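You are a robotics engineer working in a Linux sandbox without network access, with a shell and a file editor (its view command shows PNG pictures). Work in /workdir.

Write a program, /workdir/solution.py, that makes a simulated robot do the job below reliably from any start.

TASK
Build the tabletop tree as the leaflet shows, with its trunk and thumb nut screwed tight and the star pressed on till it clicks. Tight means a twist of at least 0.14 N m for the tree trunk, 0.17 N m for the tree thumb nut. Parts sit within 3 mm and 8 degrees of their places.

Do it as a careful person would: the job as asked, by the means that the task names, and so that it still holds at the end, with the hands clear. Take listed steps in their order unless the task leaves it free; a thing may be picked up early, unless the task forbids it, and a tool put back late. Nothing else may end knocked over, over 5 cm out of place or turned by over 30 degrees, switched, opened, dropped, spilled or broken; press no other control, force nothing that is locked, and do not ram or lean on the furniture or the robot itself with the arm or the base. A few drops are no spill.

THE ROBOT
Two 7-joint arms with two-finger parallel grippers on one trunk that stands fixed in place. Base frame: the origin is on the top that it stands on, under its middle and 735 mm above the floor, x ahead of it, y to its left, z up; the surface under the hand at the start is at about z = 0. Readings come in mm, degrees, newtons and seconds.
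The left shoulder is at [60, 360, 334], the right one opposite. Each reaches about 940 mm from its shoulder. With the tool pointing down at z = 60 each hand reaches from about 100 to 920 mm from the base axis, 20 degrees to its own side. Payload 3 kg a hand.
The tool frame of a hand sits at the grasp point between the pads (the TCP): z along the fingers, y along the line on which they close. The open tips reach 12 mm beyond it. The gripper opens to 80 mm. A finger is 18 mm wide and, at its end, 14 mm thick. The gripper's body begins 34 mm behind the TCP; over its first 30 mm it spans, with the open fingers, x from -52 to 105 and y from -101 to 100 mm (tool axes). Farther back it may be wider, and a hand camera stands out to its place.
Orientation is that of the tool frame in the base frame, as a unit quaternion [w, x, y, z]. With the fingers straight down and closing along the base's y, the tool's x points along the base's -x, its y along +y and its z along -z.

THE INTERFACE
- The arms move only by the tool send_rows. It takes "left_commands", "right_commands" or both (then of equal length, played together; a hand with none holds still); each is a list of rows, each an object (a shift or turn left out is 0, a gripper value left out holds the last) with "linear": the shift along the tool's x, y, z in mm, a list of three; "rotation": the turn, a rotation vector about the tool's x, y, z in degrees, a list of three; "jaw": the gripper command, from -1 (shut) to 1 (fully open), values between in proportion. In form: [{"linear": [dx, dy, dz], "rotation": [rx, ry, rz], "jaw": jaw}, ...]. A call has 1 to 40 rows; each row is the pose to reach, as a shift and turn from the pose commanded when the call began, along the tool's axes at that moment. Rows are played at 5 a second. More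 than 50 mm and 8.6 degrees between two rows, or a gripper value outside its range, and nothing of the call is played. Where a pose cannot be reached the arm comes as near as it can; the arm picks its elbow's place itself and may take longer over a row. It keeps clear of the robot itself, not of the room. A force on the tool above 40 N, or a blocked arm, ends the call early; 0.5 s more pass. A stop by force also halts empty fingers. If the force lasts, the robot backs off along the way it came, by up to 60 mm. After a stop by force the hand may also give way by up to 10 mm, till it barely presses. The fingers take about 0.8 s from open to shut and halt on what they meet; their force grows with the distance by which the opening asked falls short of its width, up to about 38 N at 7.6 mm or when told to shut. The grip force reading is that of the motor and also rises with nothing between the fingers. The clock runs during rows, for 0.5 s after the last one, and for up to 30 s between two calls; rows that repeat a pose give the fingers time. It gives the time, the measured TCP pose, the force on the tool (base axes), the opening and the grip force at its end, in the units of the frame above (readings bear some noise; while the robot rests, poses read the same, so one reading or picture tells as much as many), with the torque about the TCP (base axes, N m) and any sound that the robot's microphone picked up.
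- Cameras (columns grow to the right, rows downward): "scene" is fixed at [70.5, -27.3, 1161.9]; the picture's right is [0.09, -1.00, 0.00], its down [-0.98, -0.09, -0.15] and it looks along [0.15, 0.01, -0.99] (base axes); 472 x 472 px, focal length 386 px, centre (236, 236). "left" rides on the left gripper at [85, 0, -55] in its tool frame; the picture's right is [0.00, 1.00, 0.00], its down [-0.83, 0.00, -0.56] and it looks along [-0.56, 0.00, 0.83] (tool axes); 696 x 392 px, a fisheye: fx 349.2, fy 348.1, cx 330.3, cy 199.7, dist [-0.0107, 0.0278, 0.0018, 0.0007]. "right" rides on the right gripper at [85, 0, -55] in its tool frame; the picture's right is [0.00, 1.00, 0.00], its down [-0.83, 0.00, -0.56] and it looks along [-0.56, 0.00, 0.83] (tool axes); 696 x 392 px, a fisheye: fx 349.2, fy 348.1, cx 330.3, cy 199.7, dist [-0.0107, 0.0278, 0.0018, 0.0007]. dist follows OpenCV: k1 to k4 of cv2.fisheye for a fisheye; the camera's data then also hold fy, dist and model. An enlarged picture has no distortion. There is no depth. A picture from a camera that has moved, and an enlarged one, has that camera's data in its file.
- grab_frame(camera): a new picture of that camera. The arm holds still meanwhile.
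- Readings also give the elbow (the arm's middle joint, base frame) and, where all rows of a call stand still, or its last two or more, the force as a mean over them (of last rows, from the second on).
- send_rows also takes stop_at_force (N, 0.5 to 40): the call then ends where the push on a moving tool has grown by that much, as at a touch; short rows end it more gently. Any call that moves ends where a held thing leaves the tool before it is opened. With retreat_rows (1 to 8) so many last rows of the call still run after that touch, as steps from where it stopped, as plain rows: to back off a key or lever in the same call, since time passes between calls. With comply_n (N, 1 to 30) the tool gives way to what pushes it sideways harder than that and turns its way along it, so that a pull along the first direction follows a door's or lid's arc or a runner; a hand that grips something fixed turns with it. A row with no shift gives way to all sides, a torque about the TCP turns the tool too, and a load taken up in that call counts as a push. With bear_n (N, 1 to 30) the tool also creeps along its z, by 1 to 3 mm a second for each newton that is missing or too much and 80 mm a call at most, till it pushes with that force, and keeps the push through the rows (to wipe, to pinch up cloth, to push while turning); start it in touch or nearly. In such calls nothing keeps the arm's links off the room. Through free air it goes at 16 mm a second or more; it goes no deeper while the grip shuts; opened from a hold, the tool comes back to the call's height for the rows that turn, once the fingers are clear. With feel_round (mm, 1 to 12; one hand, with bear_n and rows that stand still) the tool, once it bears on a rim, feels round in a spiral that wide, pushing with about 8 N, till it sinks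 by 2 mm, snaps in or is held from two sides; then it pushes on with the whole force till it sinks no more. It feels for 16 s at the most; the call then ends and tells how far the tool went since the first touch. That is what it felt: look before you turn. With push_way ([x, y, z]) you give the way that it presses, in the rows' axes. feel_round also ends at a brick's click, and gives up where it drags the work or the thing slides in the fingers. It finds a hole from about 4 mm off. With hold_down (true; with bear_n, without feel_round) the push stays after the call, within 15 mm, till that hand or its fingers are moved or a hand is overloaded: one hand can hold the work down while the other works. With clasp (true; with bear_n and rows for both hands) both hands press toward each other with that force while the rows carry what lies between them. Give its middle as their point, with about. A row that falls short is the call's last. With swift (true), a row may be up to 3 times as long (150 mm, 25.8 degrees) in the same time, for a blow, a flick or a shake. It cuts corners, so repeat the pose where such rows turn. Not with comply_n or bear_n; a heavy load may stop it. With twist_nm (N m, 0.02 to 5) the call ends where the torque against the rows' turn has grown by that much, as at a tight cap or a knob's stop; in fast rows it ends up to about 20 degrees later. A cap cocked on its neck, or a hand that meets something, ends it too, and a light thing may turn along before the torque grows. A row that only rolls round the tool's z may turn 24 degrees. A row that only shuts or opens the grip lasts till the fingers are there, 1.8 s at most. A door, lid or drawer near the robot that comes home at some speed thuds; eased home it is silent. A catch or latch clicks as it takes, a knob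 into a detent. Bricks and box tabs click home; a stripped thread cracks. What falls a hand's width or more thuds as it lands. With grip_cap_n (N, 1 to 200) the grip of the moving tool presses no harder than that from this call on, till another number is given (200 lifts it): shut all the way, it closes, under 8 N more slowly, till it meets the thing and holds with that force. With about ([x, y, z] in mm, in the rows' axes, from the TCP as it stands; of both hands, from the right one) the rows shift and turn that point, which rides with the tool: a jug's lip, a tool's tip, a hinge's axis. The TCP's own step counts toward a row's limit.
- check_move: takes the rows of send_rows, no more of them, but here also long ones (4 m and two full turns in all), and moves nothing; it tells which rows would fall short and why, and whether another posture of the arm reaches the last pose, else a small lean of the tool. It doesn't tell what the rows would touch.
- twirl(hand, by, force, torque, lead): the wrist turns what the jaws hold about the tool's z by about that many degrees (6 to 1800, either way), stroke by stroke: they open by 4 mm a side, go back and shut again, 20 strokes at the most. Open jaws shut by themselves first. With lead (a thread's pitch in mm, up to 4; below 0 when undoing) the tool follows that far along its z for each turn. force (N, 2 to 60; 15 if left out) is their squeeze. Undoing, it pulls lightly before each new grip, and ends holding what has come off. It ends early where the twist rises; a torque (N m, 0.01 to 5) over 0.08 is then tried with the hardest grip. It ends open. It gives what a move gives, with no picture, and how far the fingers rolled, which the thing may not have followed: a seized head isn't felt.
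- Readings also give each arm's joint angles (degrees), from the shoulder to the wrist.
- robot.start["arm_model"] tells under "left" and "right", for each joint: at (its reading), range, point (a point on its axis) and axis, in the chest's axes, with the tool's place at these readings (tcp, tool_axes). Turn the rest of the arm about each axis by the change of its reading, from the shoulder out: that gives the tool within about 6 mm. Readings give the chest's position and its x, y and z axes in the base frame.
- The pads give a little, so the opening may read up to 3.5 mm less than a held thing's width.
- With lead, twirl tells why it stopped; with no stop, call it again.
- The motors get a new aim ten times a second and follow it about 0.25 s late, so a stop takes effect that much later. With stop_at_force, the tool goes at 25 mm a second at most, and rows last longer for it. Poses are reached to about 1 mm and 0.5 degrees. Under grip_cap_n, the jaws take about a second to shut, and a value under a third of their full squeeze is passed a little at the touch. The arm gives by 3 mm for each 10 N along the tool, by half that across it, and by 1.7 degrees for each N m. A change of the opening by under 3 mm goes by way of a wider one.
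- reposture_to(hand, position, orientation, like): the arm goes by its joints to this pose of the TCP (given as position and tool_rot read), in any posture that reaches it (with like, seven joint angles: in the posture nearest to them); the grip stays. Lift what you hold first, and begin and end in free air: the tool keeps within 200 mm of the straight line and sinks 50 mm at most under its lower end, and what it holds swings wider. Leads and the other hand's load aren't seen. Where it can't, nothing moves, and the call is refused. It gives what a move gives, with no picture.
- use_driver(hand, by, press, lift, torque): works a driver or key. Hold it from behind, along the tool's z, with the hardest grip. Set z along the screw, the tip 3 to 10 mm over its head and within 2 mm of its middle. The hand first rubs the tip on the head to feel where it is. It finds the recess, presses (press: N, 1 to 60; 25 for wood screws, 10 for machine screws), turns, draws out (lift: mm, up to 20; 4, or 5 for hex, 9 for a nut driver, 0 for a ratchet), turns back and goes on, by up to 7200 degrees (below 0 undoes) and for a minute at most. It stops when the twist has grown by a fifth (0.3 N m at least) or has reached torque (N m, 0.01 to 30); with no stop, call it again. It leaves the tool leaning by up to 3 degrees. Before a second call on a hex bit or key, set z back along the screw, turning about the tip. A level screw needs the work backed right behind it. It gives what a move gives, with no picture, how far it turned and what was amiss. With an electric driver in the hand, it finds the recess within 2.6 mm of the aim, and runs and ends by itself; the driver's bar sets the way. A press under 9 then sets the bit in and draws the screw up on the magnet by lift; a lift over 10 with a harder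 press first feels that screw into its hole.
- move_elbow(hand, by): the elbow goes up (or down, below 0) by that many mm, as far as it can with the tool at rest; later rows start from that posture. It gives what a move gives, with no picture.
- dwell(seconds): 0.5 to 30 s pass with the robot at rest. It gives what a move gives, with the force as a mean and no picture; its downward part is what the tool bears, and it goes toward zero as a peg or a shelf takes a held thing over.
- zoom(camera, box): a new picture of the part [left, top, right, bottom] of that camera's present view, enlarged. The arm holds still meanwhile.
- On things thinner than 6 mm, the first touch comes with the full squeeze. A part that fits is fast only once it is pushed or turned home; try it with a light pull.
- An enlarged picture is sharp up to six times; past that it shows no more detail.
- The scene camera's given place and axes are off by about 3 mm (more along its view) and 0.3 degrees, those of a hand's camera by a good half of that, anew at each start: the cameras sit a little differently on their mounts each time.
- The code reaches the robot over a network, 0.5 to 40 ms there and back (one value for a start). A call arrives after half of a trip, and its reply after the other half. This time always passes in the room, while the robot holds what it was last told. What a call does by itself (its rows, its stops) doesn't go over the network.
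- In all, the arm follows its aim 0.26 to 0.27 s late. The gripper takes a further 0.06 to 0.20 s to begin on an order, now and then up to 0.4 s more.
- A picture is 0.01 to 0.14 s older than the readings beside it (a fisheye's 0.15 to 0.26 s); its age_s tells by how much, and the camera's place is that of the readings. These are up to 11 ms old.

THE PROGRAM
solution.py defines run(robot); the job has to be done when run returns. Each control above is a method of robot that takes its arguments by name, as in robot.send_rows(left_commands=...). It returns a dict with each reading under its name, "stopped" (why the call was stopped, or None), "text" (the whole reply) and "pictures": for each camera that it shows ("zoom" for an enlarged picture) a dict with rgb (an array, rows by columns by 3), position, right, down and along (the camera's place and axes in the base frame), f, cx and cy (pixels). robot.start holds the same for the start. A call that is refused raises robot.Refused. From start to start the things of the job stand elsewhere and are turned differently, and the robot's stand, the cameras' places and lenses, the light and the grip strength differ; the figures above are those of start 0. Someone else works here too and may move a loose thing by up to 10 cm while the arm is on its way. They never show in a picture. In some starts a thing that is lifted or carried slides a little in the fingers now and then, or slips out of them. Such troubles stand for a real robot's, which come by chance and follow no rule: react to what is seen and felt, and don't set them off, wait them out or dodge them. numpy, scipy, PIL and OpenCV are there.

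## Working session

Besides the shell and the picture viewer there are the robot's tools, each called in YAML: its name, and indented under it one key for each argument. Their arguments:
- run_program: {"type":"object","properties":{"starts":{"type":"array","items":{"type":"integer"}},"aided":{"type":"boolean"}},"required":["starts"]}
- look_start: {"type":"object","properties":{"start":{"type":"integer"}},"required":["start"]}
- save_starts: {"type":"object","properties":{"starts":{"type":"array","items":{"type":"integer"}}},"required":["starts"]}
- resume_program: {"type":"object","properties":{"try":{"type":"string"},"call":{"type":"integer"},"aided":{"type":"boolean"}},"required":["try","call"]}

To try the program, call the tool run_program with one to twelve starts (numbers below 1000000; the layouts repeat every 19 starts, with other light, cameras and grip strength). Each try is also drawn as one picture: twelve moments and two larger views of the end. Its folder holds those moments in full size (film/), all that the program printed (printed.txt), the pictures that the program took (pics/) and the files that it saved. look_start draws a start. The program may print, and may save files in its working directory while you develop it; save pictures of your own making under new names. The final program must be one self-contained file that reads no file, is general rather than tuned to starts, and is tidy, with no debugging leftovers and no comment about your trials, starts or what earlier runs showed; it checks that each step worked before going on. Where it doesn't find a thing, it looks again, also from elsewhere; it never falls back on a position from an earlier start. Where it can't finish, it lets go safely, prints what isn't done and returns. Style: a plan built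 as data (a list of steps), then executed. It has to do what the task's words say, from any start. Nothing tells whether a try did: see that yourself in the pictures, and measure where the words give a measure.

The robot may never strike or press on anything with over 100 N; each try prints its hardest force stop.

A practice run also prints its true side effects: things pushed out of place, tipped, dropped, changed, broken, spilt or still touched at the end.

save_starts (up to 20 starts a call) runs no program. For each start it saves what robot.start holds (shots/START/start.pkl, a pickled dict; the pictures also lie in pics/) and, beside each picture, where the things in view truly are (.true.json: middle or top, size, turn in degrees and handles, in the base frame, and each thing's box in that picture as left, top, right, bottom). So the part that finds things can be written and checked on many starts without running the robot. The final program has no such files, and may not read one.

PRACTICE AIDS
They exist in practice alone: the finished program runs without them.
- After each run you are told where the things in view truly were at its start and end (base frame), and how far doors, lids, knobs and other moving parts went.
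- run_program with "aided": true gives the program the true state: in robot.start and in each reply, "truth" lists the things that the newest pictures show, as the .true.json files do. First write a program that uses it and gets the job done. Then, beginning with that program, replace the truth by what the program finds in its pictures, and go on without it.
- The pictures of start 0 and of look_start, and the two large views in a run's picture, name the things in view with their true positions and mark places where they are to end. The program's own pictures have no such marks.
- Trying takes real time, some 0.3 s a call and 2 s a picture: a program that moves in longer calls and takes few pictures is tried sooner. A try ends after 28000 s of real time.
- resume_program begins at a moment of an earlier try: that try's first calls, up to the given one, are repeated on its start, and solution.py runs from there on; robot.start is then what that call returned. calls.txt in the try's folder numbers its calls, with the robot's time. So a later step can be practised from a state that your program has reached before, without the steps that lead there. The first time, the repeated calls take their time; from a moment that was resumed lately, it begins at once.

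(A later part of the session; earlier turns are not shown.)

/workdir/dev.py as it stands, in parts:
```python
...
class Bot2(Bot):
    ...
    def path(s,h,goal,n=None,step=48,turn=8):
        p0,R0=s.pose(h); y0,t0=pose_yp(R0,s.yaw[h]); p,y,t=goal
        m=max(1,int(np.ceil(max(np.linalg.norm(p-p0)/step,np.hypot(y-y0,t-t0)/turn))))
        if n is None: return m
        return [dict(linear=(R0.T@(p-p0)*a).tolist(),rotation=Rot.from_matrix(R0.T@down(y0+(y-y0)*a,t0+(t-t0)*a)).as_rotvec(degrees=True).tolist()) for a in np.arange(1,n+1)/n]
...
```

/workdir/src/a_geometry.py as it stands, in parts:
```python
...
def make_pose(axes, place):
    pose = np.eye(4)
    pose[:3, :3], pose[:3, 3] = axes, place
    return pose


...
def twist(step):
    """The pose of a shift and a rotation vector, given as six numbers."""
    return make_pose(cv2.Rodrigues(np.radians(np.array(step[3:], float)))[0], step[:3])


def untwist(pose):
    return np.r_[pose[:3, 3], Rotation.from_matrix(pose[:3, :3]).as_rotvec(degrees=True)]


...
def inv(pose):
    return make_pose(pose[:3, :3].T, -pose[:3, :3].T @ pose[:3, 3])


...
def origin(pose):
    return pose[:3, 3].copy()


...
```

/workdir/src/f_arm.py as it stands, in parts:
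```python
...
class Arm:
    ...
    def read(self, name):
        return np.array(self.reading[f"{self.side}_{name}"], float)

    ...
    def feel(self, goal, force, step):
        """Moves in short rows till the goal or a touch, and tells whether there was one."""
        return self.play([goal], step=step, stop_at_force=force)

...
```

```bash
cd /workdir; grep -v '^ *[0-9]* *[0-9]*   #' runs/016_start2/log.txt | cut -c1-210 | sed -n '24,75p'
```

```text
 493   256 improve [cpu 0.6] collar: take left c10.0 hold[ 3.9  0.  16.6  0.  36.   0. ] w54 at[540.  169.7   9. ] short0 / put None
 508   267 sight [cpu 1.5] collar [539.5 169.8  17.8] y3.1 err [-0.5 -0.2 -1.2] yaw -86.9 tilt 1.8/0 like [0.54, 0.77, 0.77]
 523   277 take [cpu 2.1] collar
 547   288 sight_tip [cpu 1.0] base [420.9  39.8  22.9] y0.0 err [-0.1 -0.2 -4.1] yaw -7.0 tilt 0.0/0 tyaw -173.0 agr [0.82, 0.72] trunk err [-0.1 -0.2  0.4] yaw -14.0 tilt 0.0/0
 549   288 sight_held [cpu 0.2] change [-0.3  0.1  1.5  0.1  0.6  0. ] err [1.1 0.  0.2] yaw -73.9 tilt 0.7/1 agr [0.85, 0.85]
 564   297 enter [cpu 2.0] left c9.6 hold[ 2.8  0.1 17.6 -0.1 36.6 -0. ] w54 at[420.9  39.8  35.9] short86 peck [0. 0. 0.]
 588   311 find_on_rod [cpu 0.5] True collar [421.2  39.1  46.2] y0.3 err [0.2 0.1 1.2] yaw -58.7 tilt 0.6/0 miss [ 0.2 -0.7  0.3 -0.2  0.6  0.3] like [0.75, 0.75]
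 588   311 carry_out [cpu 8.1] True
 588   311 STEP 2 longest dark bough (after call 119)
 590   311 improve [cpu 0.5] longest dark bough: take right c2.6 hold[-40.2   0.   16.7   0.  -30.    0. ] w14 at[399.5 305.1   9. ] short0 / put None
 611   329 sight [cpu 1.7] longest dark bough [401.1 304.1  22.2] y89.9 err [ 1.1 -0.9  0.2] yaw -0.1 tilt 0.0/0 like [0.73, 0.72, 0.72]
 622   339 take [cpu 2.6] longest dark bough
 638   346 sight_tip [cpu 0.9] base [421.9  39.4  23.6] y0.0 no truth agr [0.42, 0.49] trunk err [ 0.9 -0.6  1.1] yaw -14.0 tilt 0.0/0
 640   346 sight_held [cpu 0.3] change [ 1.3 -0.1 -0.3 -0.   0.1 -0.1] err [ 0.7 -0.   1.2] yaw -0.0 tilt 0.5/0 agr [0.81, 0.86]
 693   377 enter [cpu 2.1] right c0.5 hold[-41.   -0.1  16.4  -0.  -29.9   0.1] w14 at[421.   41.   62.6] short0 peck [-0.9  1.6  0. ]
 709   384 find_on_rod [cpu 1.7] True longest dark bough [422.4  39.4  76.1] y132.8 err [1.4 0.4 0.1] yaw -0.2 tilt 0.9/0 miss [ 0.1 -0.6  0.6 -0.8 -0.3 42.8] like [0.03, 0.81]
 709   384 PRINT longest dark bough: it does not sit in its place
 748   402 find_on_rod [cpu 2.0] True longest dark bough [420.5  38.9  75.6] y133.0 err [-0.5 -0.1 -0.4] yaw 0.0 tilt 0.1/0 miss [-0.5  1.4  0.1  0.  -0.1 43. ] like [0.02, 0.85]
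 750   402 look_for [cpu 7.1] base [422.  39.  24.] | longest dark bough [421.  39.  76.] | longest pale bough [ 472. -291.   22.] | bead [129. 106.   7.] | long dark bough [609. 335.  22.] | long pale bough [ 
 752   402 improve [cpu 0.5] longest dark bough: take right c2.4 hold[-59.9   0.   16.8   0.  -20.    0. ] w14 at[420.5  38.9  62.6] short0 / put None
 776   422 take [cpu 0.6] longest dark bough
 798   429 sight_tip [cpu 1.0] base [422.5  39.9  24.2] y0.0 err [ 1.5 -0.1 -2.8] yaw -7.0 tilt 0.0/0 tyaw -173.0 agr [0.45, 0.42] trunk err [ 1.5 -0.1  1.7] yaw -14.0 tilt 0.0/0
 800   429 sight_held [cpu 0.3] change [ 1.2 -0.   0.2 -0.  -0.3 -0.1] err [0.4 0.6 0.1] yaw -0.5 tilt 0.2/0 agr [0.85, 0.7]
 841   454 enter [cpu 2.2] right c0.0 hold[-60.5  -0.   15.3  -0.  -20.3   0.1] w14 at[423.4  41.5  63.2] short0 peck [0.9 1.6 0. ]
 859   460 find_on_rod [cpu 1.7] True longest dark bough [423.   41.2  75.2] y115.9 err [ 2.   1.2 -0.8] yaw -0.1 tilt 0.5/0 miss [ 1.3 -0.6 -1.  -0.5 -0.1 25.9] like [0.02, 0.79]
 859   460 PRINT longest dark bough: it does not sit in its place
 896   480 find_on_rod [cpu 2.0] True longest dark bough [421.6  39.8  74.8] y116.0 err [ 0.6 -0.2 -1.2] yaw -0.0 tilt 0.5/0 miss [-0.  -0.7 -1.3 -0.4 -0.3 26. ] like [0.05, 0.87]
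 899   480 look_for [cpu 7.7] base [421.  40.  24.] | longest dark bough [422.  40.  75.] | longest pale bough [ 472. -291.   22.] | bead [129. 106.   7.] | long dark bough [609. 335.  22.] | long pale bough [ 
 902   480 improve [cpu 0.6] longest dark bough: take right c2.3 hold[-46.2   0.   16.7   0.  -30.    0. ] w14 at[421.7  39.9  61.8] short0 / put None
 922   501 take [cpu 0.5] longest dark bough
 938   507 sight_tip [cpu 1.0] base [422.6  39.5  22.6] y0.0 err [ 1.6 -0.5 -4.4] yaw -7.0 tilt 0.0/0 tyaw -173.0 agr [0.59, 0.59] trunk err [ 1.6 -0.5  0.1] yaw -14.0 tilt 0.0/0
 941   507 sight_held [cpu 0.4] change [ 2.8 -0.   1.7 -0.   1.5 -0. ] err [-0.2  1.1  2.2] yaw -0.3 tilt 1.5/0 agr [0.6, 0.79]
 993   536 enter [cpu 2.5] right c0.5 hold[-47.   -0.   13.7   0.  -28.5   0. ] w14 at[421.7  41.1  61.6] short0 peck [-0.9  1.6  0. ]
1008   542 find_on_rod [cpu 1.8] True longest dark bough [422.6  39.6  76.5] y89.4 err [ 0.6 -0.4  0.5] yaw 0.4 tilt 0.3/0 miss [ 0.1 -0.   1.8 -0.1  0.3 -0.6] like [0.86, 0.86]
1008   542 carry_out [cpu 40.6] True
1008   542 STEP 3 longest pale bough (after call 267)
1011   542 improve [cpu 0.7] longest pale bough: take right c2.3 hold[-46.2   0.   16.7   0.  -30.    0. ] w14 at[ 472.1 -290.6    9. ] short0 / put None
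1025   553 sight [cpu 1.7] longest pale bough [ 474.5 -289.    22.2] y99.1 err [1.5 1.  0.2] yaw 0.1 tilt 0.0/0 like [0.85, 0.85, 0.85]
1035   563 take [cpu 2.2] longest pale bough
1055   570 sight_tip [cpu 1.0] base [422.2  42.   24. ] y0.0 err [ 1.2  2.  -3. ] yaw -7.0 tilt 0.0/0 tyaw -173.0 agr [0.55, 0.51] trunk err [1.2 2.  1.5] yaw -14.0 tilt 0.0/0
1058   570 sight_held [cpu 0.3] change [-0.2 -0.1  0.6 -0.   0.5 -0.1] err [-0.3  0.2  1.2] yaw -0.0 tilt 0.5/0 agr [0.82, 0.82]
1266   684 enter [cpu 3.0] right c0.0 hold[-46.6  -0.1  16.7   0.  -29.5   0.1] w14 at[420.4  39.   63. ] short0 peck [-1.8 -3.   0. ]
1283   691 find_on_rod [cpu 1.8] True longest pale bough [421.8  41.4  75.7] y1.1 err [-0.2  2.4 -0.3] yaw 0.1 tilt 0.1/0 miss [-0.4 -0.6 -0.4 -0.  -0.1  1.1] like [0.86, 0.86]
1283   691 carry_out [cpu 10.7] True
1283   691 STEP 4 bead (after call 384)
1283   691 ABORT
1283   691 END
```

```bash
cd /workdir; grep -h 'twirl' runs/016_start{2,7,13}/log.txt | cut -c1-20,60-420; python3 - <<'E'
import pickle
for s in (2,13):
  f=open('runs/016_start%d/rec.pkl'%s,'rb'); pickle.load(f)
  try:
    while 1:
        n,k,r=pickle.load(f)
        if n=='twirl': print([l for l in r['text'].split('\n') if 'stop' in l])
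  except EOFError: pass
E
```

```text
 280   143   #47 twi': 1} p[419.9, 39.9, 218.0] F[0.6, 0.8, -1.1] Tz-0.01 gap12.4 q[139, 1, 42, -189] fingers rolled: 1130.0 | strokes: 7
 383   208   #48 twi': 1} p[419.3, 41.2, 217.1] F[-0.3, 0.3, -0.1] Tz-0.02 gap12.0 q[139, 1, 42, -70] fingers rolled: 759.0 | strokes: 7 | stopped: it turns too hard, or the strokes slip, at about 0.14 N m
 268   136   #46 twi': 1} p[419.9, -110.8, 218.1] F[-1.2, -0.5, 0.2] Tz-0.02 gap12.1 q[147, 6, 42, 100] fingers rolled: 970.0 | strokes: 6
 324   170   #47 twi': 1} p[419.4, -110.4, 217.3] F[-0.7, 0.1, -0.2] Tz-0.03 gap11.8 q[148, 3, 41, -43] fingers rolled: 193.0 | strokes: 4 | stopped: it turns too hard, or the strokes slip, at about 0.13 N m
 352   202   #79 twi': 1} p[420.1, -61.4, 220.6] F[-0.1, 0.4, 0.3] Tz-0.04 gap12.2 q[141, 1, 43, 100] fingers rolled: 960.0 | strokes: 6
 495   279   #80 twi': 1} p[418.5, -59.5, 221.3] F[-0.1, 0.3, 0.5] Tz-0.02 gap12.1 q[142, 1, 42, 15] fingers rolled: 995.0 | strokes: 8
 588   329   #81 twi': 1} p[416.4, -60.4, 224.6] F[-0.6, 2.5, -0.7] Tz-0.02 gap0.2 q[142, 1, 43, -84] fingers rolled: 620.0 | strokes: 4 | stopped: the grip shut on nothing
[]
['stopped: it turns too hard, or the strokes slip, at about 0.14 N m']
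[]
[]
['stopped: the grip shut on nothing']
```

```bash
cd /workdir; awk '$1>=636 && $1<=710' runs/016_start2/log.txt | cut -c12-200 | grep -v zoom | sed -e 's/stop_at_force/saf/' -e 's/stopped in row/ST/' | cut -c1-150
```

```text
sight_tip [cpu 0.9] base [421.9  39.4  23.6] y0.0 no truth agr [0.42, 0.49] trunk err [ 0.9 -0.6  1.1] yaw -14.0 tilt 0.0/0
sight_held [cpu 0.3] change [ 1.3 -0.1 -0.3 -0.   0.1 -0.1] err [ 0.7 -0.   1.2] yaw -0.0 tilt 0.5/0 agr [0.81, 0.86]
  #136 send_ r n8  p[424.2, 0.7, 259.7] F[0.4, 0.2, -0.1] Tz0.00 gap13.6 q[142, 46, 31, -85] 
  #137 send_ r n2  p[422.9, -2.8, 252.8] F[0.0, -0.5, -1.0] Tz0.04 gap13.5 q[143, 47, 30, -87] 
  #138 send_ r n2  p[421.6, -0.9, 254.0] F[0.0, -0.7, -0.6] Tz0.03 gap13.6 q[143, 47, 30, -86] 
  #139 send_ r n2  p[421.6, -0.8, 251.7] F[-0.9, -0.6, -0.4] Tz-0.02 gap13.6 q[143, 48, 30, -86] 
  #140 send_ r n2  p[421.8, -1.9, 253.8] F[0.5, 0.0, -0.9] Tz0.00 gap13.6 q[143, 47, 30, -87] 
  #141 send_ r n11 {'saf': 3} p[421.6, -1.8, 248.3] F[-0.3, 1.6, -1.3] Tz-0.06 gap13.6 q[143, 48, 30, -88] ST 10 (right hand): the force on the tool c
  #142 send_ r n2  p[420.5, -2.1, 252.3] F[0.0, 0.4, -0.3] Tz0.03 gap13.6 q[143, 48, 30, -87] 
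  #143 send_ r n2  p[424.0, -1.5, 253.4] F[-0.1, 0.4, -0.6] Tz-0.03 gap13.6 q[143, 46, 30, -86] 
  #144 send_ r n2  p[424.0, -1.5, 253.3] F[-0.2, 0.2, 0.3] Tz-0.02 gap13.6 q[143, 47, 31, -87] 
  #145 send_ r n2  p[423.5, -1.7, 252.1] F[0.7, -0.5, -1.0] Tz-0.01 gap13.6 q[143, 48, 30, -87] 
  #146 send_ r n2  p[424.9, -1.4, 253.1] F[0.6, -0.5, -0.5] Tz0.01 gap13.6 q[143, 47, 30, -87] 
  #147 send_ r n10 {'saf': 3} p[424.5, -1.5, 249.5] F[-0.9, 0.3, 0.6] Tz0.01 gap13.5 q[143, 48, 30, -88] ST 9 (right hand): the force on the tool chan
  #148 send_ r n2  p[424.6, -1.3, 252.3] F[0.4, -0.4, -0.7] Tz-0.01 gap13.6 q[143, 46, 30, -86] 
  #149 send_ r n2  p[422.2, -0.3, 254.1] F[0.4, 0.9, -0.6] Tz-0.04 gap13.6 q[143, 47, 30, -87] 
  #150 send_ r n2  p[422.7, 0.0, 252.8] F[0.1, 0.3, 0.5] Tz-0.02 gap13.6 q[143, 48, 29, -87] 
  #151 send_ r n2  p[422.9, 0.3, 253.3] F[-0.7, -0.1, 0.3] Tz0.04 gap13.6 q[143, 47, 30, -87] 
  #152 send_ r n2  p[422.8, 0.2, 253.3] F[-0.3, 0.5, 0.2] Tz0.02 gap13.6 q[143, 47, 30, -87] 
  #153 send_ r n10 {'saf': 3} p[422.7, 0.4, 249.3] F[-0.7, -0.3, 0.8] Tz0.02 gap13.6 q[143, 48, 30, -88] ST 7 (right hand): the force on the tool chan
  #154 send_ r n2  p[422.5, -0.6, 252.7] F[0.7, 0.1, -0.1] Tz-0.01 gap13.6 q[143, 48, 30, -87] 
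  #155 send_ r n2  p[420.7, -0.7, 252.4] F[-0.4, -1.6, 0.0] Tz0.00 gap13.6 q[143, 48, 30, -86] 
  #156 send_ r n2  p[421.7, 0.4, 253.2] F[0.4, -0.4, 0.1] Tz0.02 gap13.6 q[143, 47, 30, -87] 
  #157 send_ r n2  p[420.3, 0.4, 253.2] F[0.6, -0.3, -0.8] Tz0.00 gap13.6 q[143, 47, 30, -87] 
  #158 send_ r n2  p[421.7, 0.4, 253.0] F[0.3, -0.9, -0.8] Tz-0.02 gap13.6 q[143, 48, 29, -86] 
  #159 send_ r n10 {'saf': 3} p[422.1, -0.6, 246.1] F[0.8, 0.0, 0.0] Tz0.00 gap13.5 q[143, 49, 29, -88] 
enter [cpu 2.1] right c0.5 hold[-41.   -0.1  16.4  -0.  -29.9   0.1] w14 at[421.   41.   62.6] short0 peck [-0.9  1.6  0. ]
  #160 send_ r n6 {'saf': 6} p[422.2, -0.5, 221.6] F[-0.2, -0.2, 1.0] Tz0.03 gap13.6 q[143, 53, 27, -93] ST 6 (right hand): the force on the tool chan
  #161 send_ r n1  p[422.2, -0.5, 221.5] F[-0.1, -0.1, -0.1] Tz0.02 gap23.7 q[143, 53, 27, -93] 
  #162 send_ r n4  p[480.3, -70.2, 221.8] F[-0.2, 0.5, 1.1] Tz0.00 gap23.7 q[141, 50, 34, -100] heard: thud
  #164 send_ r n4  p[364.4, -73.0, 220.7] F[0.6, 0.2, -0.9] Tz0.03 gap23.7 q[159, 56, 27, -97] 
find_on_rod [cpu 1.7] True longest dark bough [422.4  39.4  76.1] y132.8 err [1.4 0.4 0.1] yaw -0.2 tilt 0.9/0 miss [ 0.1 -0.6  0.6 -0.8 -0.3 42.8] li
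PRINT longest dark bough: it does not sit in its place
```

```bash
cd /workdir; grep -v '^ *[0-9]* *[0-9]*   #' runs/016_start7/log.txt | cut -c1-200 | grep -v twist| sed -n '4,45p'
```

```text
  71    16 look_for [cpu 22.5] base [ 421. -110.   22.] | trunk [ 542. -240.  107.] | collar [381.  27.  19.] | longest dark bough [577. 171.  22.] | longest pale bough [ 586. -443.   22.] | bead [308
  76    16 improve [cpu 0.6] trunk: take right c0.0 hold[ -0.   0. 183.   0.   0.   0.] w6 at[ 541.6 -240.     9. ] short0 / put None
 104    45 sight [cpu 1.8] trunk [ 540.5 -240.1  107.6] y-6.0 err [ 0.5 -0.1 -0.4] yaw 84.0 tilt 0.1/0 like [0.62, 0.57, 0.57]
 117    55 take [cpu 2.4] trunk
 128    59 sight_tip [cpu 1.0] base [ 419.3 -109.3   25.1] y0.0 err [-0.7  0.7 -1.9] yaw -90.0 tilt 0.0/0 tyaw -90.0 agr [0.65, 0.71] trunk err [ -0.7 -39.3 -45.4] yaw 83.0 tilt 0.0/1
 131    59 sight_held [cpu 0.4] change [ 0.5  0.   0.4  0.  -0.1  0. ] err [0.2 0.1 0.1] yaw 83.0 tilt 0.5/0 agr [0.8, 0.76]
 144    68 enter [cpu 2.2] right c0.0 hold[  0.8   0.  181.9  -0.   -0.1  -0. ] w6 at[ 419.3 -109.3   38.1] short0 peck [0. 0. 0.]
 443   222 carry_out [cpu 31.2] True
 443   222 STEP 1 collar (after call 88)
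 445   222 improve [cpu 0.7] collar: take left c10.2 hold[ 3.9  0.  16.6  0.  36.   0. ] w54 at[381.1  26.8   9. ] short0 / put None
 464   237 sight [cpu 1.4] collar [381.3  28.   19.1] y3.3 err [ 0.3 -0.   0.1] yaw 10.3 tilt 0.0/0 like [0.85, 0.82, 0.82]
 478   247 take [cpu 2.0] collar
 503   259 sight_tip [cpu 1.0] base [ 420.5 -110.1   21.9] y0.0 err [ 0.5 -0.1 -5.1] yaw -76.0 tilt 0.0/0 tyaw -104.0 agr [0.87, 0.83] trunk err [ 0.5 -0.1 -0.6] yaw -83.0 tilt 0.0/0
 506   259 sight_held [cpu 0.3] change [ 0.5 -0.1  0.3 -0.   0.1 -0. ] err [-0.1  0.5  0.2] yaw 55.0 tilt 0.3/0 agr [0.89, 0.88]
 520   268 enter [cpu 2.1] left c9.7 hold[ 3.1 -0.1 17.3  0.  36.1  0. ] w54 at[ 420.5 -110.1   34.9] short86 peck [0. 0. 0.]
 545   283 find_on_rod [cpu 0.5] True collar [ 420.8 -110.3   43.7] y0.2 err [-0.2  0.7 -1.3] yaw 69.2 tilt 0.5/0 miss [ 0.3 -0.2 -1.2  0.4  0.3  0.2] like [0.79, 0.79]
 545   283 carry_out [cpu 7.5] True
 545   283 STEP 2 longest dark bough (after call 120)
 547   283 improve [cpu 0.6] longest dark bough: take right c3.7 hold[-59.4   0.   17.    0.  -10.    0. ] w14 at[577.4 170.8   9. ] short0 / put None
 569   302 sight [cpu 1.8] longest dark bough [577.8 172.3  22.3] y161.2 err [0.8 0.3 0.3] yaw 0.2 tilt 0.0/0 like [0.79, 0.78, 0.78]
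 580   311 take [cpu 2.7] longest dark bough
 600   319 sight_tip [cpu 1.0] base [ 421.4 -110.3   22.5] y0.0 err [ 1.4 -0.3 -4.5] yaw -76.0 tilt 0.0/0 tyaw -104.0 agr [0.79, 0.58] trunk err [ 1.4 -0.3 -0. ] yaw -83.0 tilt 0.0/0
 602   319 sight_held [cpu 0.3] change [ 0.5  0.   0.1  0.  -0.7 -0. ] err [ 0.1  0.7 -0.1] yaw 0.2 tilt 0.8/1 agr [0.83, 0.82]
 669   357 enter [cpu 2.2] right c0.5 hold[-60.6   0.   16.3  -0.  -10.7   0. ] w14 at[ 419.6 -110.3   61.5] short0 peck [-1.8  0.   0. ]
 687   363 find_on_rod [cpu 1.6] True longest dark bough [ 421.4 -108.4   74.9] y90.1 err [ 1.4  0.6 -1.1] yaw 0.1 tilt 0.3/0 miss [ 1.9 -0.   0.5 -0.1 -0.2  0. ] like [0.88, 0.88]
 687   363 carry_out [cpu 9.3] True
 687   363 STEP 3 longest pale bough (after call 173)
 688   363 improve [cpu 0.5] longest pale bough: take right c2.3 hold[-46.2   0.   16.7   0.  -30.    0. ] w14 at[ 585.8 -443.4    9. ] short0 / put None
 702   373 sight [cpu 1.7] longest pale bough [ 585.5 -442.8   21.1] y92.2 err [ 1.5  0.2 -0.9] yaw 0.2 tilt 0.0/0 like [0.86, 0.86, 0.86]
 712   382 take [cpu 2.3] longest pale bough
 732   389 sight_tip [cpu 1.0] base [ 422.5 -109.2   21.9] y0.0 err [ 2.5  0.8 -5.1] yaw -76.0 tilt 0.0/0 tyaw -104.0 agr [0.46, 0.62] trunk err [ 2.5  0.8 -0.6] yaw -83.0 tilt 0.0/0
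 735   389 sight_held [cpu 0.3] change [-0.8 -0.   4.5  0.   4.7 -0. ] err [ 2.7 -0.3  6.1] yaw 0.2 tilt 4.5/1 agr [0.79, 0.87]
 757   399 enter [cpu 2.1] right c1.7 hold[-41.8  -0.   14.1  -0.  -25.3   0. ] w14 at[ 422.5 -109.2   60.9] short0 peck [0. 0. 0.]
 804   415 find_on_rod [cpu 2.1] True longest pale bough [ 421.6 -108.4   75.7] y0.1 err [ 1.6  0.6 -0.3] yaw 0.1 tilt 0.4/0 miss [-0.8  0.8  1.8  0.1 -0.4  0.1] like [0.67, 0.79]
 804   415 carry_out [cpu 9.2] True
 804   415 STEP 4 bead (after call 202)
 804   415 ABORT
 804   415 END
```

```bash
cd /workdir; cat > tmp/mot.py <<'E'
import pickle,sys,numpy as np
sys.path.insert(0,'/workdir')
exec(open('src/a_geometry.py').read())
np.set_printoptions(precision=2,suppress=True,linewidth=200)
def recs(d):
    f=open(d+'/rec.pkl','rb'); st=pickle.load(f); R=[]
    try:
        while 1: R.append(pickle.load(f))
    except EOFError: return st,R
def P(r,h): return make_pose(Rotation.from_quat(np.roll(r[h+'_tool_rot'],-1)).as_matrix(),r[h+'_position'])
if __name__=='__main__':
  st,R=recs('runs/016_start2'); h='right'; C=P(st,h); M=C
  for i,(n,k,r) in enumerate(R,1):
    if n=='send_rows' and h+'_commands' in k:
        row=k[h+'_commands'][-1]; C0=C; C=C@twist(row['linear']+row['rotation']); M0=M; M=P(r,h)
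        e=origin(M)-origin(C); er=untwist(inv(C)@M)[3:]
        if 120<i<160 or 300<i<318: print(i,len(k[h+'_commands']),'cmd',origin(C)-origin(C0),'got',origin(M)-origin(M0),'e',e,er,'ST' if r['stopped'] else '')
        if r['stopped']: C=M
  print(r['text'] if 0 else R[140][2]['stopped'])
E
python3 tmp/mot.py
```

```text
121 1 cmd [0. 0. 0.] got [ 0.5  0.9 -0.2] e [-3.81  0.79  1.96] [ 0.03 -0.09  0.04] 
122 31 cmd [  30.87  630.99 -606.24] got [  31.1  629.3 -606.9] e [-3.57 -0.9   1.31] [ 0.07  0.03 -0.14] 
124 7 cmd [61.21  1.29  0.25] got [60.3  3.8  1.4] e [-4.49  1.61  2.45] [ 0.04  0.03 -0.28] 
126 7 cmd [-17.49  31.59 -24.94] got [-13.7  32.1 -26.7] e [-0.69  2.12  0.7 ] [ 0.33 -0.08 -0.05] 
127 7 cmd [ -3.98  -0.63 -25.29] got [ -4.2  -2.6 -23.6] e [-0.92  0.15  2.39] [ 0.28 -0.08 -0.15] 
128 10 cmd [  0.25   1.98 -19.72] got [  0.4   2.5 -19.7] e [-0.77  0.67  2.41] [ 0.21 -0.07 -0.33] 
129 1 cmd [0. 0. 0.] got [0.  0.1 0.1] e [-0.77  0.77  2.51] [ 0.21 -0.07 -0.33] 
130 3 cmd [ 0.12  0.02 20.  ] got [-0.3 -1.4 19.8] e [-1.19 -0.66  2.31] [ 0.21 -0.07 -0.33] 
131 16 cmd [ -64.49 -227.41  185.23] got [ -64.7 -227.5  186.6] e [-1.4  -0.75  3.68] [-0.04  0.27 -0.  ] 
133 10 cmd [169.82  -0.38  -1.7 ] got [167.6  -0.5  -3.1] e [-3.62 -0.87  2.28] [ 0.18  0.01 -0.14] 
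136 8 cmd [-81.63 -36.5   30.  ] got [-79.5 -34.3  30.4] e [-1.49  1.33  2.68] [ 0.16 -0.04  0.1 ] 
137 2 cmd [-2.23 -2.25 -6.7 ] got [-1.3 -3.5 -6.9] e [-0.56  0.08  2.49] [-0.07 -0.02 -0.11] 
138 2 cmd [-0.92  1.27  0.19] got [-1.3  1.9  1.2] e [-0.94  0.71  3.5 ] [-0.01  0.    0.11] 
139 2 cmd [ 0.38 -0.64 -1.01] got [ 0.   0.1 -2.3] e [-1.32  1.45  2.21] [0.04 0.03 0.33] 
140 2 cmd [ 0.38 -0.74  1.29] got [ 0.2 -1.1  2.1] e [-1.49  1.08  3.02] [ 0.25  0.05 -0.16] 
141 11 cmd [ 0.13  0.37 -8.31] got [-0.2  0.1 -5.5] e [-1.83  0.81  5.83] [ 0.02 -0.08 -0.37] ST
142 2 cmd [0.37 0.26 4.69] got [-1.1 -0.3  4. ] e [-1.47 -0.56 -0.69] [ 0.06 -0.13  0.22] 
143 2 cmd [3.27 0.58 0.69] got [3.5 0.6 1.1] e [-1.25 -0.54 -0.28] [0.11 0.24 0.44] 
144 2 cmd [-0.22 -0.04 -0.41] got [ 0.   0.  -0.1] e [-1.02 -0.5   0.03] [-0.11  0.11  0.23] 
145 2 cmd [-0.22 -0.04 -0.31] got [-0.5 -0.2 -1.2] e [-1.3  -0.67 -0.86] [ 0.37 -0.02  0.17] 
146 2 cmd [0.28 0.17 0.89] got [1.4 0.3 1. ] e [-0.17 -0.53 -0.75] [ 0.35 -0.08  0.41] 
147 10 cmd [-1.14 -0.16 -7.61] got [-0.4 -0.1 -3.6] e [ 0.56 -0.47  3.25] [ 0.13 -0.21  0.2 ] ST
148 2 cmd [-0.73 -0.04  3.49] got [0.1 0.2 2.8] e [ 0.83  0.24 -0.69] [-0.02  0.46  0.24] 
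149 2 cmd [-1.73  1.31  0.7 ] got [-2.4  1.   1.8] e [ 0.16 -0.07  0.41] [-0.23  0.5   0.11] 
150 2 cmd [ 0.68  0.33 -1.1 ] got [ 0.5  0.3 -1.3] e [-0.02 -0.11  0.22] [0.22 0.45 0.22] 
151 2 cmd [0.17 0.02 0.19] got [0.2 0.3 0.5] e [0.   0.17 0.53] [0.12 0.39 0.15] 
152 2 cmd [-0.02 -0.28 -0.31] got [-0.1 -0.1  0. ] e [-0.07  0.35  0.84] [0.01 0.33 0.08] 
153 10 cmd [ 0.08 -0.13 -7.81] got [-0.1  0.2 -4. ] e [-0.25  0.68  4.65] [-0.27  0.3  -0.03] ST
154 2 cmd [ 0.17 -0.38  3.69] got [-0.2 -1.   3.4] e [-0.37 -0.62 -0.29] [ 0.43 -0.03  0.04] 
155 2 cmd [-1.43  0.62  0.3 ] got [-1.8 -0.1 -0.3] e [-0.75 -1.34 -0.89] [0.35 0.01 0.38] 
156 2 cmd [0.37 0.73 0.59] got [1.  1.1 0.8] e [-0.12 -0.96 -0.68] [0.14 0.05 0.25] 
157 2 cmd [-0.62 -0.38 -0.21] got [-1.4  0.   0. ] e [-0.89 -0.58 -0.47] [-0.14  0.18  0.14] 
158 2 cmd [ 0.78 -0.38 -0.21] got [ 1.4  0.  -0.2] e [-0.27 -0.21 -0.46] [0.29 0.14 0.17] 
159 10 cmd [-0.65 -0.36 -7.51] got [ 0.4 -1.  -6.9] e [ 0.78 -0.84  0.15] [0.34 0.09 0.06] 
301 2 cmd [-0.25 -1.77  3.97] got [-0.7 -1.7  2.9] e [-0.45  0.07 -1.07] [ 0.5  -0.11  0.05] 
302 2 cmd [-1.35 -0.07  1.07] got [-2.2 -0.3  2.2] e [-1.31 -0.17  0.06] [0.58 0.37 0.33] 
303 2 cmd [ 0.84  0.23 -1.13] got [ 1.3  0.  -1. ] e [-0.85 -0.4   0.19] [0.44 0.38 0.19] 
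304 2 cmd [-0.45  0.23 -0.13] got [-0.6 -0.7  0. ] e [-1.   -1.33  0.31] [0.3  0.38 0.06] 
305 2 cmd [ 0.15  0.93 -0.13] got [ 0.   1.4 -0.6] e [-1.15 -0.86 -0.15] [ 0.15  0.38 -0.08] 
306 9 cmd [ 0.11 -0.49 -7.03] got [ 0.  -1.3 -3.3] e [-1.26 -1.68  3.57] [0.24 0.28 0.2 ] ST
307 2 cmd [0.15 0.83 3.77] got [-0.1  1.6  3.9] e [-0.25  0.77  0.13] [-0.14  0.   -0.14] 
308 2 cmd [-0.65 -2.32 -0.13] got [-0.7 -3.   0.9] e [-0.3   0.09  1.16] [ 0.36  0.01 -0.08] 
309 2 cmd [ 0.05  0.67 -1.03] got [ 0.9  0.5 -1.2] e [ 0.55 -0.08  0.99] [ 0.21  0.01 -0.22] 
310 2 cmd [-0.85  0.18  0.17] got [-0.9  0.6  0.2] e [0.49 0.35 1.01] [ 0.07  0.02 -0.35] 
311 2 cmd [ 0.05 -0.43 -0.03] got [-0.1 -1.  -0.1] e [ 0.34 -0.23  0.94] [ 0.15  0.02 -0.08] 
312 10 cmd [ 0.15  0.55 -7.43] got [ 0.4  0.2 -3.7] e [ 0.59 -0.58  4.67] [0.24 0.02 0.2 ] ST
313 2 cmd [-0.25  0.37  3.77] got [ 0.3 -0.1  3.4] e [ 0.55 -0.47 -0.37] [-0.14  0.   -0.14] 
314 2 cmd [ 0.35 -1.09  0.37] got [ 0.  -0.1 -0.1] e [ 0.19  0.51 -0.85] [-0.29  0.01 -0.27] 
315 2 cmd [ 0.35 -0.99  0.47] got [ 0.1 -1.   0.9] e [-0.05  0.5  -0.42] [-0.2   0.01  0.01] 
316 2 cmd [ 0.25  0.02 -0.43] got [0.1 0.1 1.1] e [-0.21  0.58  1.11] [-0.09  0.02 -0.07] 
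317 2 cmd [ 0.15 -0.08 -1.53] got [ 1.2 -0.9 -2.3] e [ 0.84 -0.23  0.34] [ 0.12  0.02 -0.19] 
stopped in row 10 (right hand): the force on the tool changed by as much as was asked; the commanded pose now lies on the row's line, as far along as the tool got
```

```bash
cd /workdir; grep -v zoom runs/016_start13/log.txt | sed -e 's/stop_at_force/saf/' -e 's/stopped in row/ST/' | awk '$1>=120' | cut -c12-170 | grep -n '' | sed -n -e '1,6p' -e '30,100p' | grep -v dwell | cut -c1-165
```

```text
1:  #29 send_ r n8  p[418.0, -100.5, 262.5] F[0.3, -1.0, -1.5] Tz-0.01 gap4.8 q[144, 6, 49, 31] 
2:  #31 send_ r n5  p[419.3, -20.9, 264.6] F[-0.1, 0.2, 0.2] Tz0.01 gap4.8 q[134, 3, 50, 41] 
3:sight_tip TROUBLE the tree is not where it was
4:enter TROUBLE the tree is not where it was
5:PRINT trunk: the tree is not where it was
6:  #33 send_ r n20  p[232.2, 315.4, 232.9] F[0.5, 0.4, -0.1] Tz-0.02 gap4.8 q[88, -28, 64, -44] 
30:  #64 send_ r n3  p[418.9, -99.9, 264.1] F[-0.8, 0.6, -0.1] Tz-0.01 gap5.1 q[143, 8, 50, 30] 
31:sight_tip [cpu 1.0] base [418.9 -59.8  23.5] y0.0 err [-1.1  0.2 -3.5] yaw -90.0 tilt 0.0/0 tyaw -90.0 agr [0.68, 0.61] trunk err [  0.9  40.2 -43. ] yaw 89.0 
32:sight_held [cpu 0.3] change [-0.7  0.  -0.3  0.  -0.2 -0. ] err [-0.   0.3  0.5] yaw 89.0 tilt 0.4/0 agr [0.81, 0.76]
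33:  #67 send_ r n5  p[419.0, -59.1, 238.9] F[-0.9, 0.1, -1.2] Tz0.03 gap5.1 q[141, 5, 45, 37] 
34:  #68 send_ r n2  p[419.5, -60.0, 233.9] F[-0.6, 0.5, -1.3] Tz0.00 gap5.1 q[141, 4, 44, 37] 
35:  #69 send_ r n2  p[419.5, -60.0, 233.9] F[-0.3, -0.7, 0.4] Tz0.00 gap5.1 q[141, 4, 44, 37] 
36:  #70 send_ r n2  p[418.8, -59.4, 233.9] F[-0.1, 0.4, -0.3] Tz0.02 gap5.1 q[141, 4, 45, 36] 
37:  #71 send_ r n2  p[419.7, -60.2, 233.6] F[0.0, 0.4, -1.0] Tz-0.01 gap5.1 q[141, 4, 44, 37] 
38:  #72 send_ r n10 {'saf': 3} p[419.2, -59.8, 226.6] F[0.9, -0.5, -0.6] Tz-0.02 gap5.1 q[142, 4, 43, 37] 
39:enter [cpu 2.1] right c0.0 hold[  0.3   0.  184.2  -0.   -0.2   0. ] w6 at[418.9 -59.8  36.5] short0 peck [0. 0. 0.]
40:  #73 send_ r n10 {'saf': 2.5} p[419.7, -59.9, 223.0] F[2.1, -0.3, -0.2] Tz0.01 gap5.1 q[142, 4, 43, 37] ST 6 (right hand): the force on the tool changed by as
41:  #74 send_ r n1  p[418.9, -59.3, 222.9] F[0.2, 0.0, 0.2] Tz-0.01 gap13.0 q[142, 4, 43, 37] 
42:  #75 send_ r n2  p[418.5, -59.9, 222.9] F[-0.2, -0.2, -0.5] Tz-0.01 gap13.0 q[142, 3, 43, 38] 
43:  #76 send_ r n2  p[418.7, -59.9, 222.8] F[1.1, -0.8, 0.5] Tz-0.01 gap13.0 q[141, 4, 43, 37] 
44:  #77 send_ r n2  p[418.6, -59.9, 222.8] F[0.0, -0.7, -0.4] Tz0.02 gap13.0 q[141, 4, 43, 37] 
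45:  #78 send_ r n2  p[419.9, -59.6, 222.6] F[0.2, 0.1, -0.3] Tz-0.01 gap13.0 q[141, 3, 43, 38] 
46:  #79 twirl r n0 {'by': 1800, 'force': 20, 'lead': 1} p[420.1, -61.4, 220.6] F[-0.1, 0.4, 0.3] Tz-0.04 gap12.2 q[141, 1, 43, 100] fingers rolled: 960.0 | strok
47:  #80 twirl r n0 {'by': 1800, 'force': 20, 'lead': 1} p[418.5, -59.5, 221.3] F[-0.1, 0.3, 0.5] Tz-0.02 gap12.1 q[142, 1, 42, 15] fingers rolled: 995.0 | stroke
48:  #81 twirl r n0 {'by': 1800, 'force': 20, 'lead': 1} p[416.4, -60.4, 224.6] F[-0.6, 2.5, -0.7] Tz-0.02 gap0.2 q[142, 1, 43, -84] fingers rolled: 620.0 | strok
49:  #82 send_ r n19  p[329.3, -399.6, 700.4] F[0.0, -1.2, 0.3] Tz-0.03 gap0.2 q[94, 1, 120, -10] 
50:  #83 send_ l n19  p[468.3, 27.8, 256.3] F[0.2, -0.1, -0.2] Tz0.00 gap50.1 q[115, 54, 89, -144] 
51:  #84 send_ l n9  p[451.1, -50.5, 120.1] F[-0.3, -0.4, -0.1] Tz0.00 gap50.1 q[95, 60, 99, -160] 
52:  #85 send_ l n16 {'saf': 4} p[450.3, -51.8, 59.3] F[-0.6, -0.3, -0.2] Tz0.00 gap50.1 q[92, 62, 96, -162] 
53:  #86 send_ l n13 {'saf': 3} p[425.0, -57.8, 59.4] F[1.0, -0.2, 0.4] Tz0.02 gap50.1 q[97, 63, 93, -162] 
54:  #87 send_ l n2  p[426.8, -57.2, 59.3] F[-0.1, 0.4, 0.0] Tz-0.03 gap50.1 q[97, 63, 94, -162] 
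55:  #88 send_ l n2  p[426.1, -58.0, 59.5] F[0.3, 0.4, 0.5] Tz0.01 gap50.1 q[97, 63, 94, -162] 
56:  #89 send_ l n1  p[426.6, -57.5, 59.3] F[0.9, 3.0, 0.4] Tz0.02 gap25.5 q[97, 63, 94, -162] 
57:  #90 send_ l n3  p[426.6, -57.5, 59.3] F[0.7, 2.7, 4.8] Tz0.06 gap25.5 q[97, 64, 94, -163] 
58:  #91 send_ l n1  p[426.8, -58.7, 59.2] F[0.4, 3.1, 5.8] Tz0.08 gap25.5 q[95, 62, 95, -164] 
61:twist [cpu 0.0] 0.068
62:  #94 send_ l n1  p[427.0, -59.3, 59.3] F[0.3, 2.6, 5.1] Tz0.07 gap25.4 q[93, 60, 96, -165] 
65:twist [cpu 0.0] 0.057
66:  #97 send_ l n1  p[427.2, -60.2, 59.3] F[-0.9, -1.5, 4.8] Tz0.13 gap25.4 q[91, 58, 97, -166] 
69:twist [cpu 0.0] 0.094
70:  #100 send_ l n1  p[427.0, -61.1, 59.1] F[0.6, 0.2, 4.8] Tz0.23 gap25.4 q[89, 57, 98, -167] 
73:twist [cpu 0.0] 0.189
74:  #103 send_ l n1  p[426.6, -61.9, 59.0] F[2.4, -2.5, 3.7] Tz0.20 gap25.4 q[88, 55, 99, -168] 
77:twist [cpu 0.0] 0.152
78:  #106 send_ l n1  p[426.2, -62.3, 59.0] F[2.5, -3.1, 4.3] Tz0.21 gap25.3 q[86, 53, 100, -169] 
81:twist [cpu 0.0] 0.204
82:  #109 send_ l n1  p[426.9, -61.9, 58.1] F[1.3, -0.2, -0.3] Tz0.03 gap0.0 q[84, 52, 102, -171] ST 1 (left hand): the held thing left the tool; the commanded po
85:twist [cpu 0.0] 0.006
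86:  #112 send_ l n1  p[426.8, -63.0, 58.3] F[1.8, -0.7, 0.7] Tz-0.03 gap0.0 q[83, 50, 102, -173] 
89:twist [cpu 0.0] -0.012
90:  #115 send_ l n1  p[426.9, -63.5, 58.9] F[0.6, -1.2, 0.1] Tz0.01 gap0.0 q[81, 49, 103, -174] 
93:twist [cpu 0.0] -0.013
94:  #118 send_ l n1  p[426.9, -63.6, 59.0] F[0.1, -0.6, -1.1] Tz-0.05 gap0.0 q[80, 47, 103, -176] 
97:twist [cpu 0.0] 0.000
98:  #121 send_ l n1  p[426.4, -63.6, 58.9] F[0.3, 0.6, 0.0] Tz-0.01 gap13.9 q[80, 47, 103, -175] 
99:  #122 send_ l n2  p[450.0, -69.4, 61.2] F[0.5, 0.1, -0.3] Tz-0.01 gap13.9 q[72, 46, 106, -174] 
100:  #123 send_ l n25  p[416.0, 318.2, 527.9] F[0.3, 0.0, -0.6] Tz-0.04 gap13.9 q[126, 43, 103, -85] 
```

```bash
cd /workdir; ls runs/016_start13/pics | head -40 | tr '\n' ' '; ls runs/016_start13/film; cat runs/016_start13/printed.txt | cut -c1-200; cat tv.py | head -70
```

```text
000_left.json 000_left.png 000_right.json 000_right.png 000_scene.json 000_scene.png 004_zoom.json 004_zoom.png 005_zoom.json 005_zoom.png 006_zoom.json 006_zoom.png 007_zoom.json 007_zoom.png 009_zoom.json 009_zoom.png 010_zoom.json 010_zoom.png 014_zoom.json 014_zoom.png 015_zoom.json 015_zoom.png 016_zoom.json 016_zoom.png 017_zoom.json 017_zoom.png 020_zoom.json 020_zoom.png 021_zoom.json 021_zoom.png 025_zoom.json 025_zoom.png 028_zoom.json 028_zoom.png 037_zoom.json 037_zoom.png 039_zoom.json 039_zoom.png 050_zoom.json 050_zoom.png 00_0s.png
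01_11s.png
02_47s.png
03_60s.png
04_81s.png
05_92s.png
06_117s.png
07_132s.png
08_279s.png
09_348s.png
10_412s.png
11_446s.png
trunk: the tree is not where it was
trunk: the fingers shut to 0.0 mm, not on 28 mm
trunk: the left arm was stopped: stopped in row 2 (left hand): the arm was blocked; the commanded pose is now the measured one
trunk: the left arm was stopped: stopped in row 4 (left hand): the arm was blocked (forearm on something outside); the commanded pose is now the measured one
trunk: the left arm was stopped: stopped in row 5 (left hand): the arm was blocked (forearm on something outside); the commanded pose is now the measured one
trunk: the left arm was stopped: stopped in row 5 (left hand): the arm was blocked (forearm on something outside); the commanded pose is now the measured one
Not done: trunk, collar, longest dark bough, longest pale bough, bead, long dark bough, long pale bough, bead, short dark bough, short pale bough, bead, shortest dark bough, shortest pale bough, thumb
import sys,glob,json,pickle,time,os
exec(''.join(open(f).read() for f in sorted(glob.glob('/workdir/src/[a-e]_*.py'))))
np.set_printoptions(precision=2,suppress=True,linewidth=160)
def cams(s):
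    st=pickle.load(open(f'/workdir/shots/{s%19}/start.pkl','rb'))
    return {h:Camera(st['pictures'][h],make_pose(np.array(st['arm_model'][h]['tool_axes']).T,st[h+'_position'])) for h in ('left','right')}
def loadpic(f):
    d=json.load(open(f[:-4]+'.json')); d={k:np.array(v) if isinstance(v,list) else v for k,v in d.items()}; d['rgb']=cv2.imread(f)[:,:,::-1]; return d
def draw(view,items,crop=True,size=500,gain=1.0,screens=()):
    im=np.clip(view.rgb*gain,0,255).astype(np.uint8)[:,:,::-1].copy(); P=[]
    for sh,p in items:
        e=view.outline(sh,p,screens)
        if len(e): P.append(view.trace(e,inv(view.pose)@p)[0])
    P=np.vstack(P) if P else np.array([[0,0],[695,695.]])
    c=(P.min(0)+P.max(0))/2; r=(P.max(0)-P.min(0)).max()*0.58+6
    if not crop: c=np.array([348,348.]); r=348
    k=size/(2*r); M=np.array([[k,0,-k*(c[0]-r)],[0,k,-k*(c[1]-r)]])
    im=cv2.warpAffine(im,M,(size,size),flags=cv2.INTER_CUBIC)
    for q in P@M[:,:2].T+M[:,2]: cv2.circle(im,tuple((q*16).round().astype(int).tolist()),12,(255,0,255),-1,cv2.LINE_AA,4)
    return im
def tile(ims,nc,out='/workdir/tmp/m.png'):
    ims=list(ims)
    while len(ims)%nc: ims.append(ims[0]*0)
    cv2.imwrite(out,np.vstack([np.hstack(ims[i:i+nc]) for i in range(0,len(ims),nc)]))
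def camsof(st): return {h:Camera(st['pictures'][h],make_pose(np.array(st['arm_model'][h]['tool_axes']).T,st[h+'_position'])) for h in ('left','right')}
def sharp(sh,P,V,slack=0.25):
    hits=[]
    for v in V:
        e=v.outline(sh,P)
        if not len(e): continue
        k=v.scale(apply(P,e[:,0].mean(0))); miss,st=nearest_edges(v,*v.trace(e,inv(v.pose)@P),max(3,k*1.0),sh.dark)
        hits.extend(st*np.exp(-.5*(miss/k/slack)**2))
    return np.mean(hits)
class Fake(Shape):
    def __init__(s,e): s.edges=np.vstack(e); s.planes=[]; s.dark=False; s.barrels=(); s.middle=np.zeros(3)
def load15(s):
    recs,st=pickle.load(open(f'/workdir/runs/015_start{s}/recs.pkl','rb')); C=camsof(st)
    for h in C:
        V=[View(r['pic'],C[h]) for r in recs if r['tag']=='finger' and r['hand']==h][:2]
        x=adjust(OPEN_PADS,V,lambda x,v: v.pose@inv(twist(x))@inv(v.pose)@v.tool,[2,2,2,.1,.1,.3],[4,3,2,1,.6,.4,.3]); C[h].fix=twist(x)
    return lambda tag,h:[View(r['pic'],C[h]) for r in recs if r['tag']==tag and r['hand']==h]

LEN=dict(longest=190,long=155,short=120,shortest=85)
def truepose(t):
    c=np.array(t['centre'],float); n=t['name']
    h={'collar':10,'bough':13,'bead':7,'trunk':98.5,'nut':5,'star':28}.get(n.split()[-1],0)
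    return shift(*c)@turn(z=t['yaw'])@shift(z=-h)
def kit():
    U,SIDE,FLIP=np.eye(4),turn(x=90),turn(x=180)
    K=[Thing(BASE,None,'base','wood',resting(BASE,U)),Thing(TRUNK,None,'tree trunk','wood',resting(TRUNK,U,turn(x=93.5))),Thing(COLLAR,None,'tree collar','red',resting(COLLAR,U,FLIP,SIDE)),Thing(NUT,None,'tree thumb nut','gold',resting(NUT,U,SIDE)),Thing(STAR,None,'tree star','gold',[shift(z=8)]+resting(STAR,SIDE))]
    K+=[Thing(BEAD,None,'wooden bead','wood',resting(BEAD,U,SIDE)) for i in range(3)]
    for n,l in LEN.items():
        for c in ('dark','pale'):
            sh=bough_shape(l,c=='dark'); K.append(Thing(sh,None,f'{n} {c} bough',c,resting(sh,U,SIDE,FLIP)))
    return K
def parts():
    P=[trunk(),round_part('collar','red',COLLAR,26,165)]
    for i,(n,l) in enumerate(LEN.items()):
        P+=[bough(n,'dark',l,52+40*i),bough(n,'pale',l,52+40*i)]
        if i<3: P.append(round_part('bead','wood',BEAD,78+40*i,105-40*i))
    return P+[round_part('nut','gold',NUT,198),star()]
def layout(s):
    T={}
    for c in ('scene','left','right'):
        for t in json.load(open(f'/workdir/shots/{s}/pics/000_{c}.true.json'))['things']: T[(t['name'],tuple(t['centre']))]=t
    T=list(T.values()); P=parts()
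    tr=[t for t in T if t['name']=='tree trunk']; sr=[t for t in T if t['name']=='tree star']
    B=np.array(tr[0]['centre'][:2])-(120,-130) if tr else np.array(sr[0]['centre'][:2])+(150,180)
    for p in P:
        m=[t for t in T if t['name'].replace('tree ','').replace('wooden ','').replace('thumb ','')==p.name]
```

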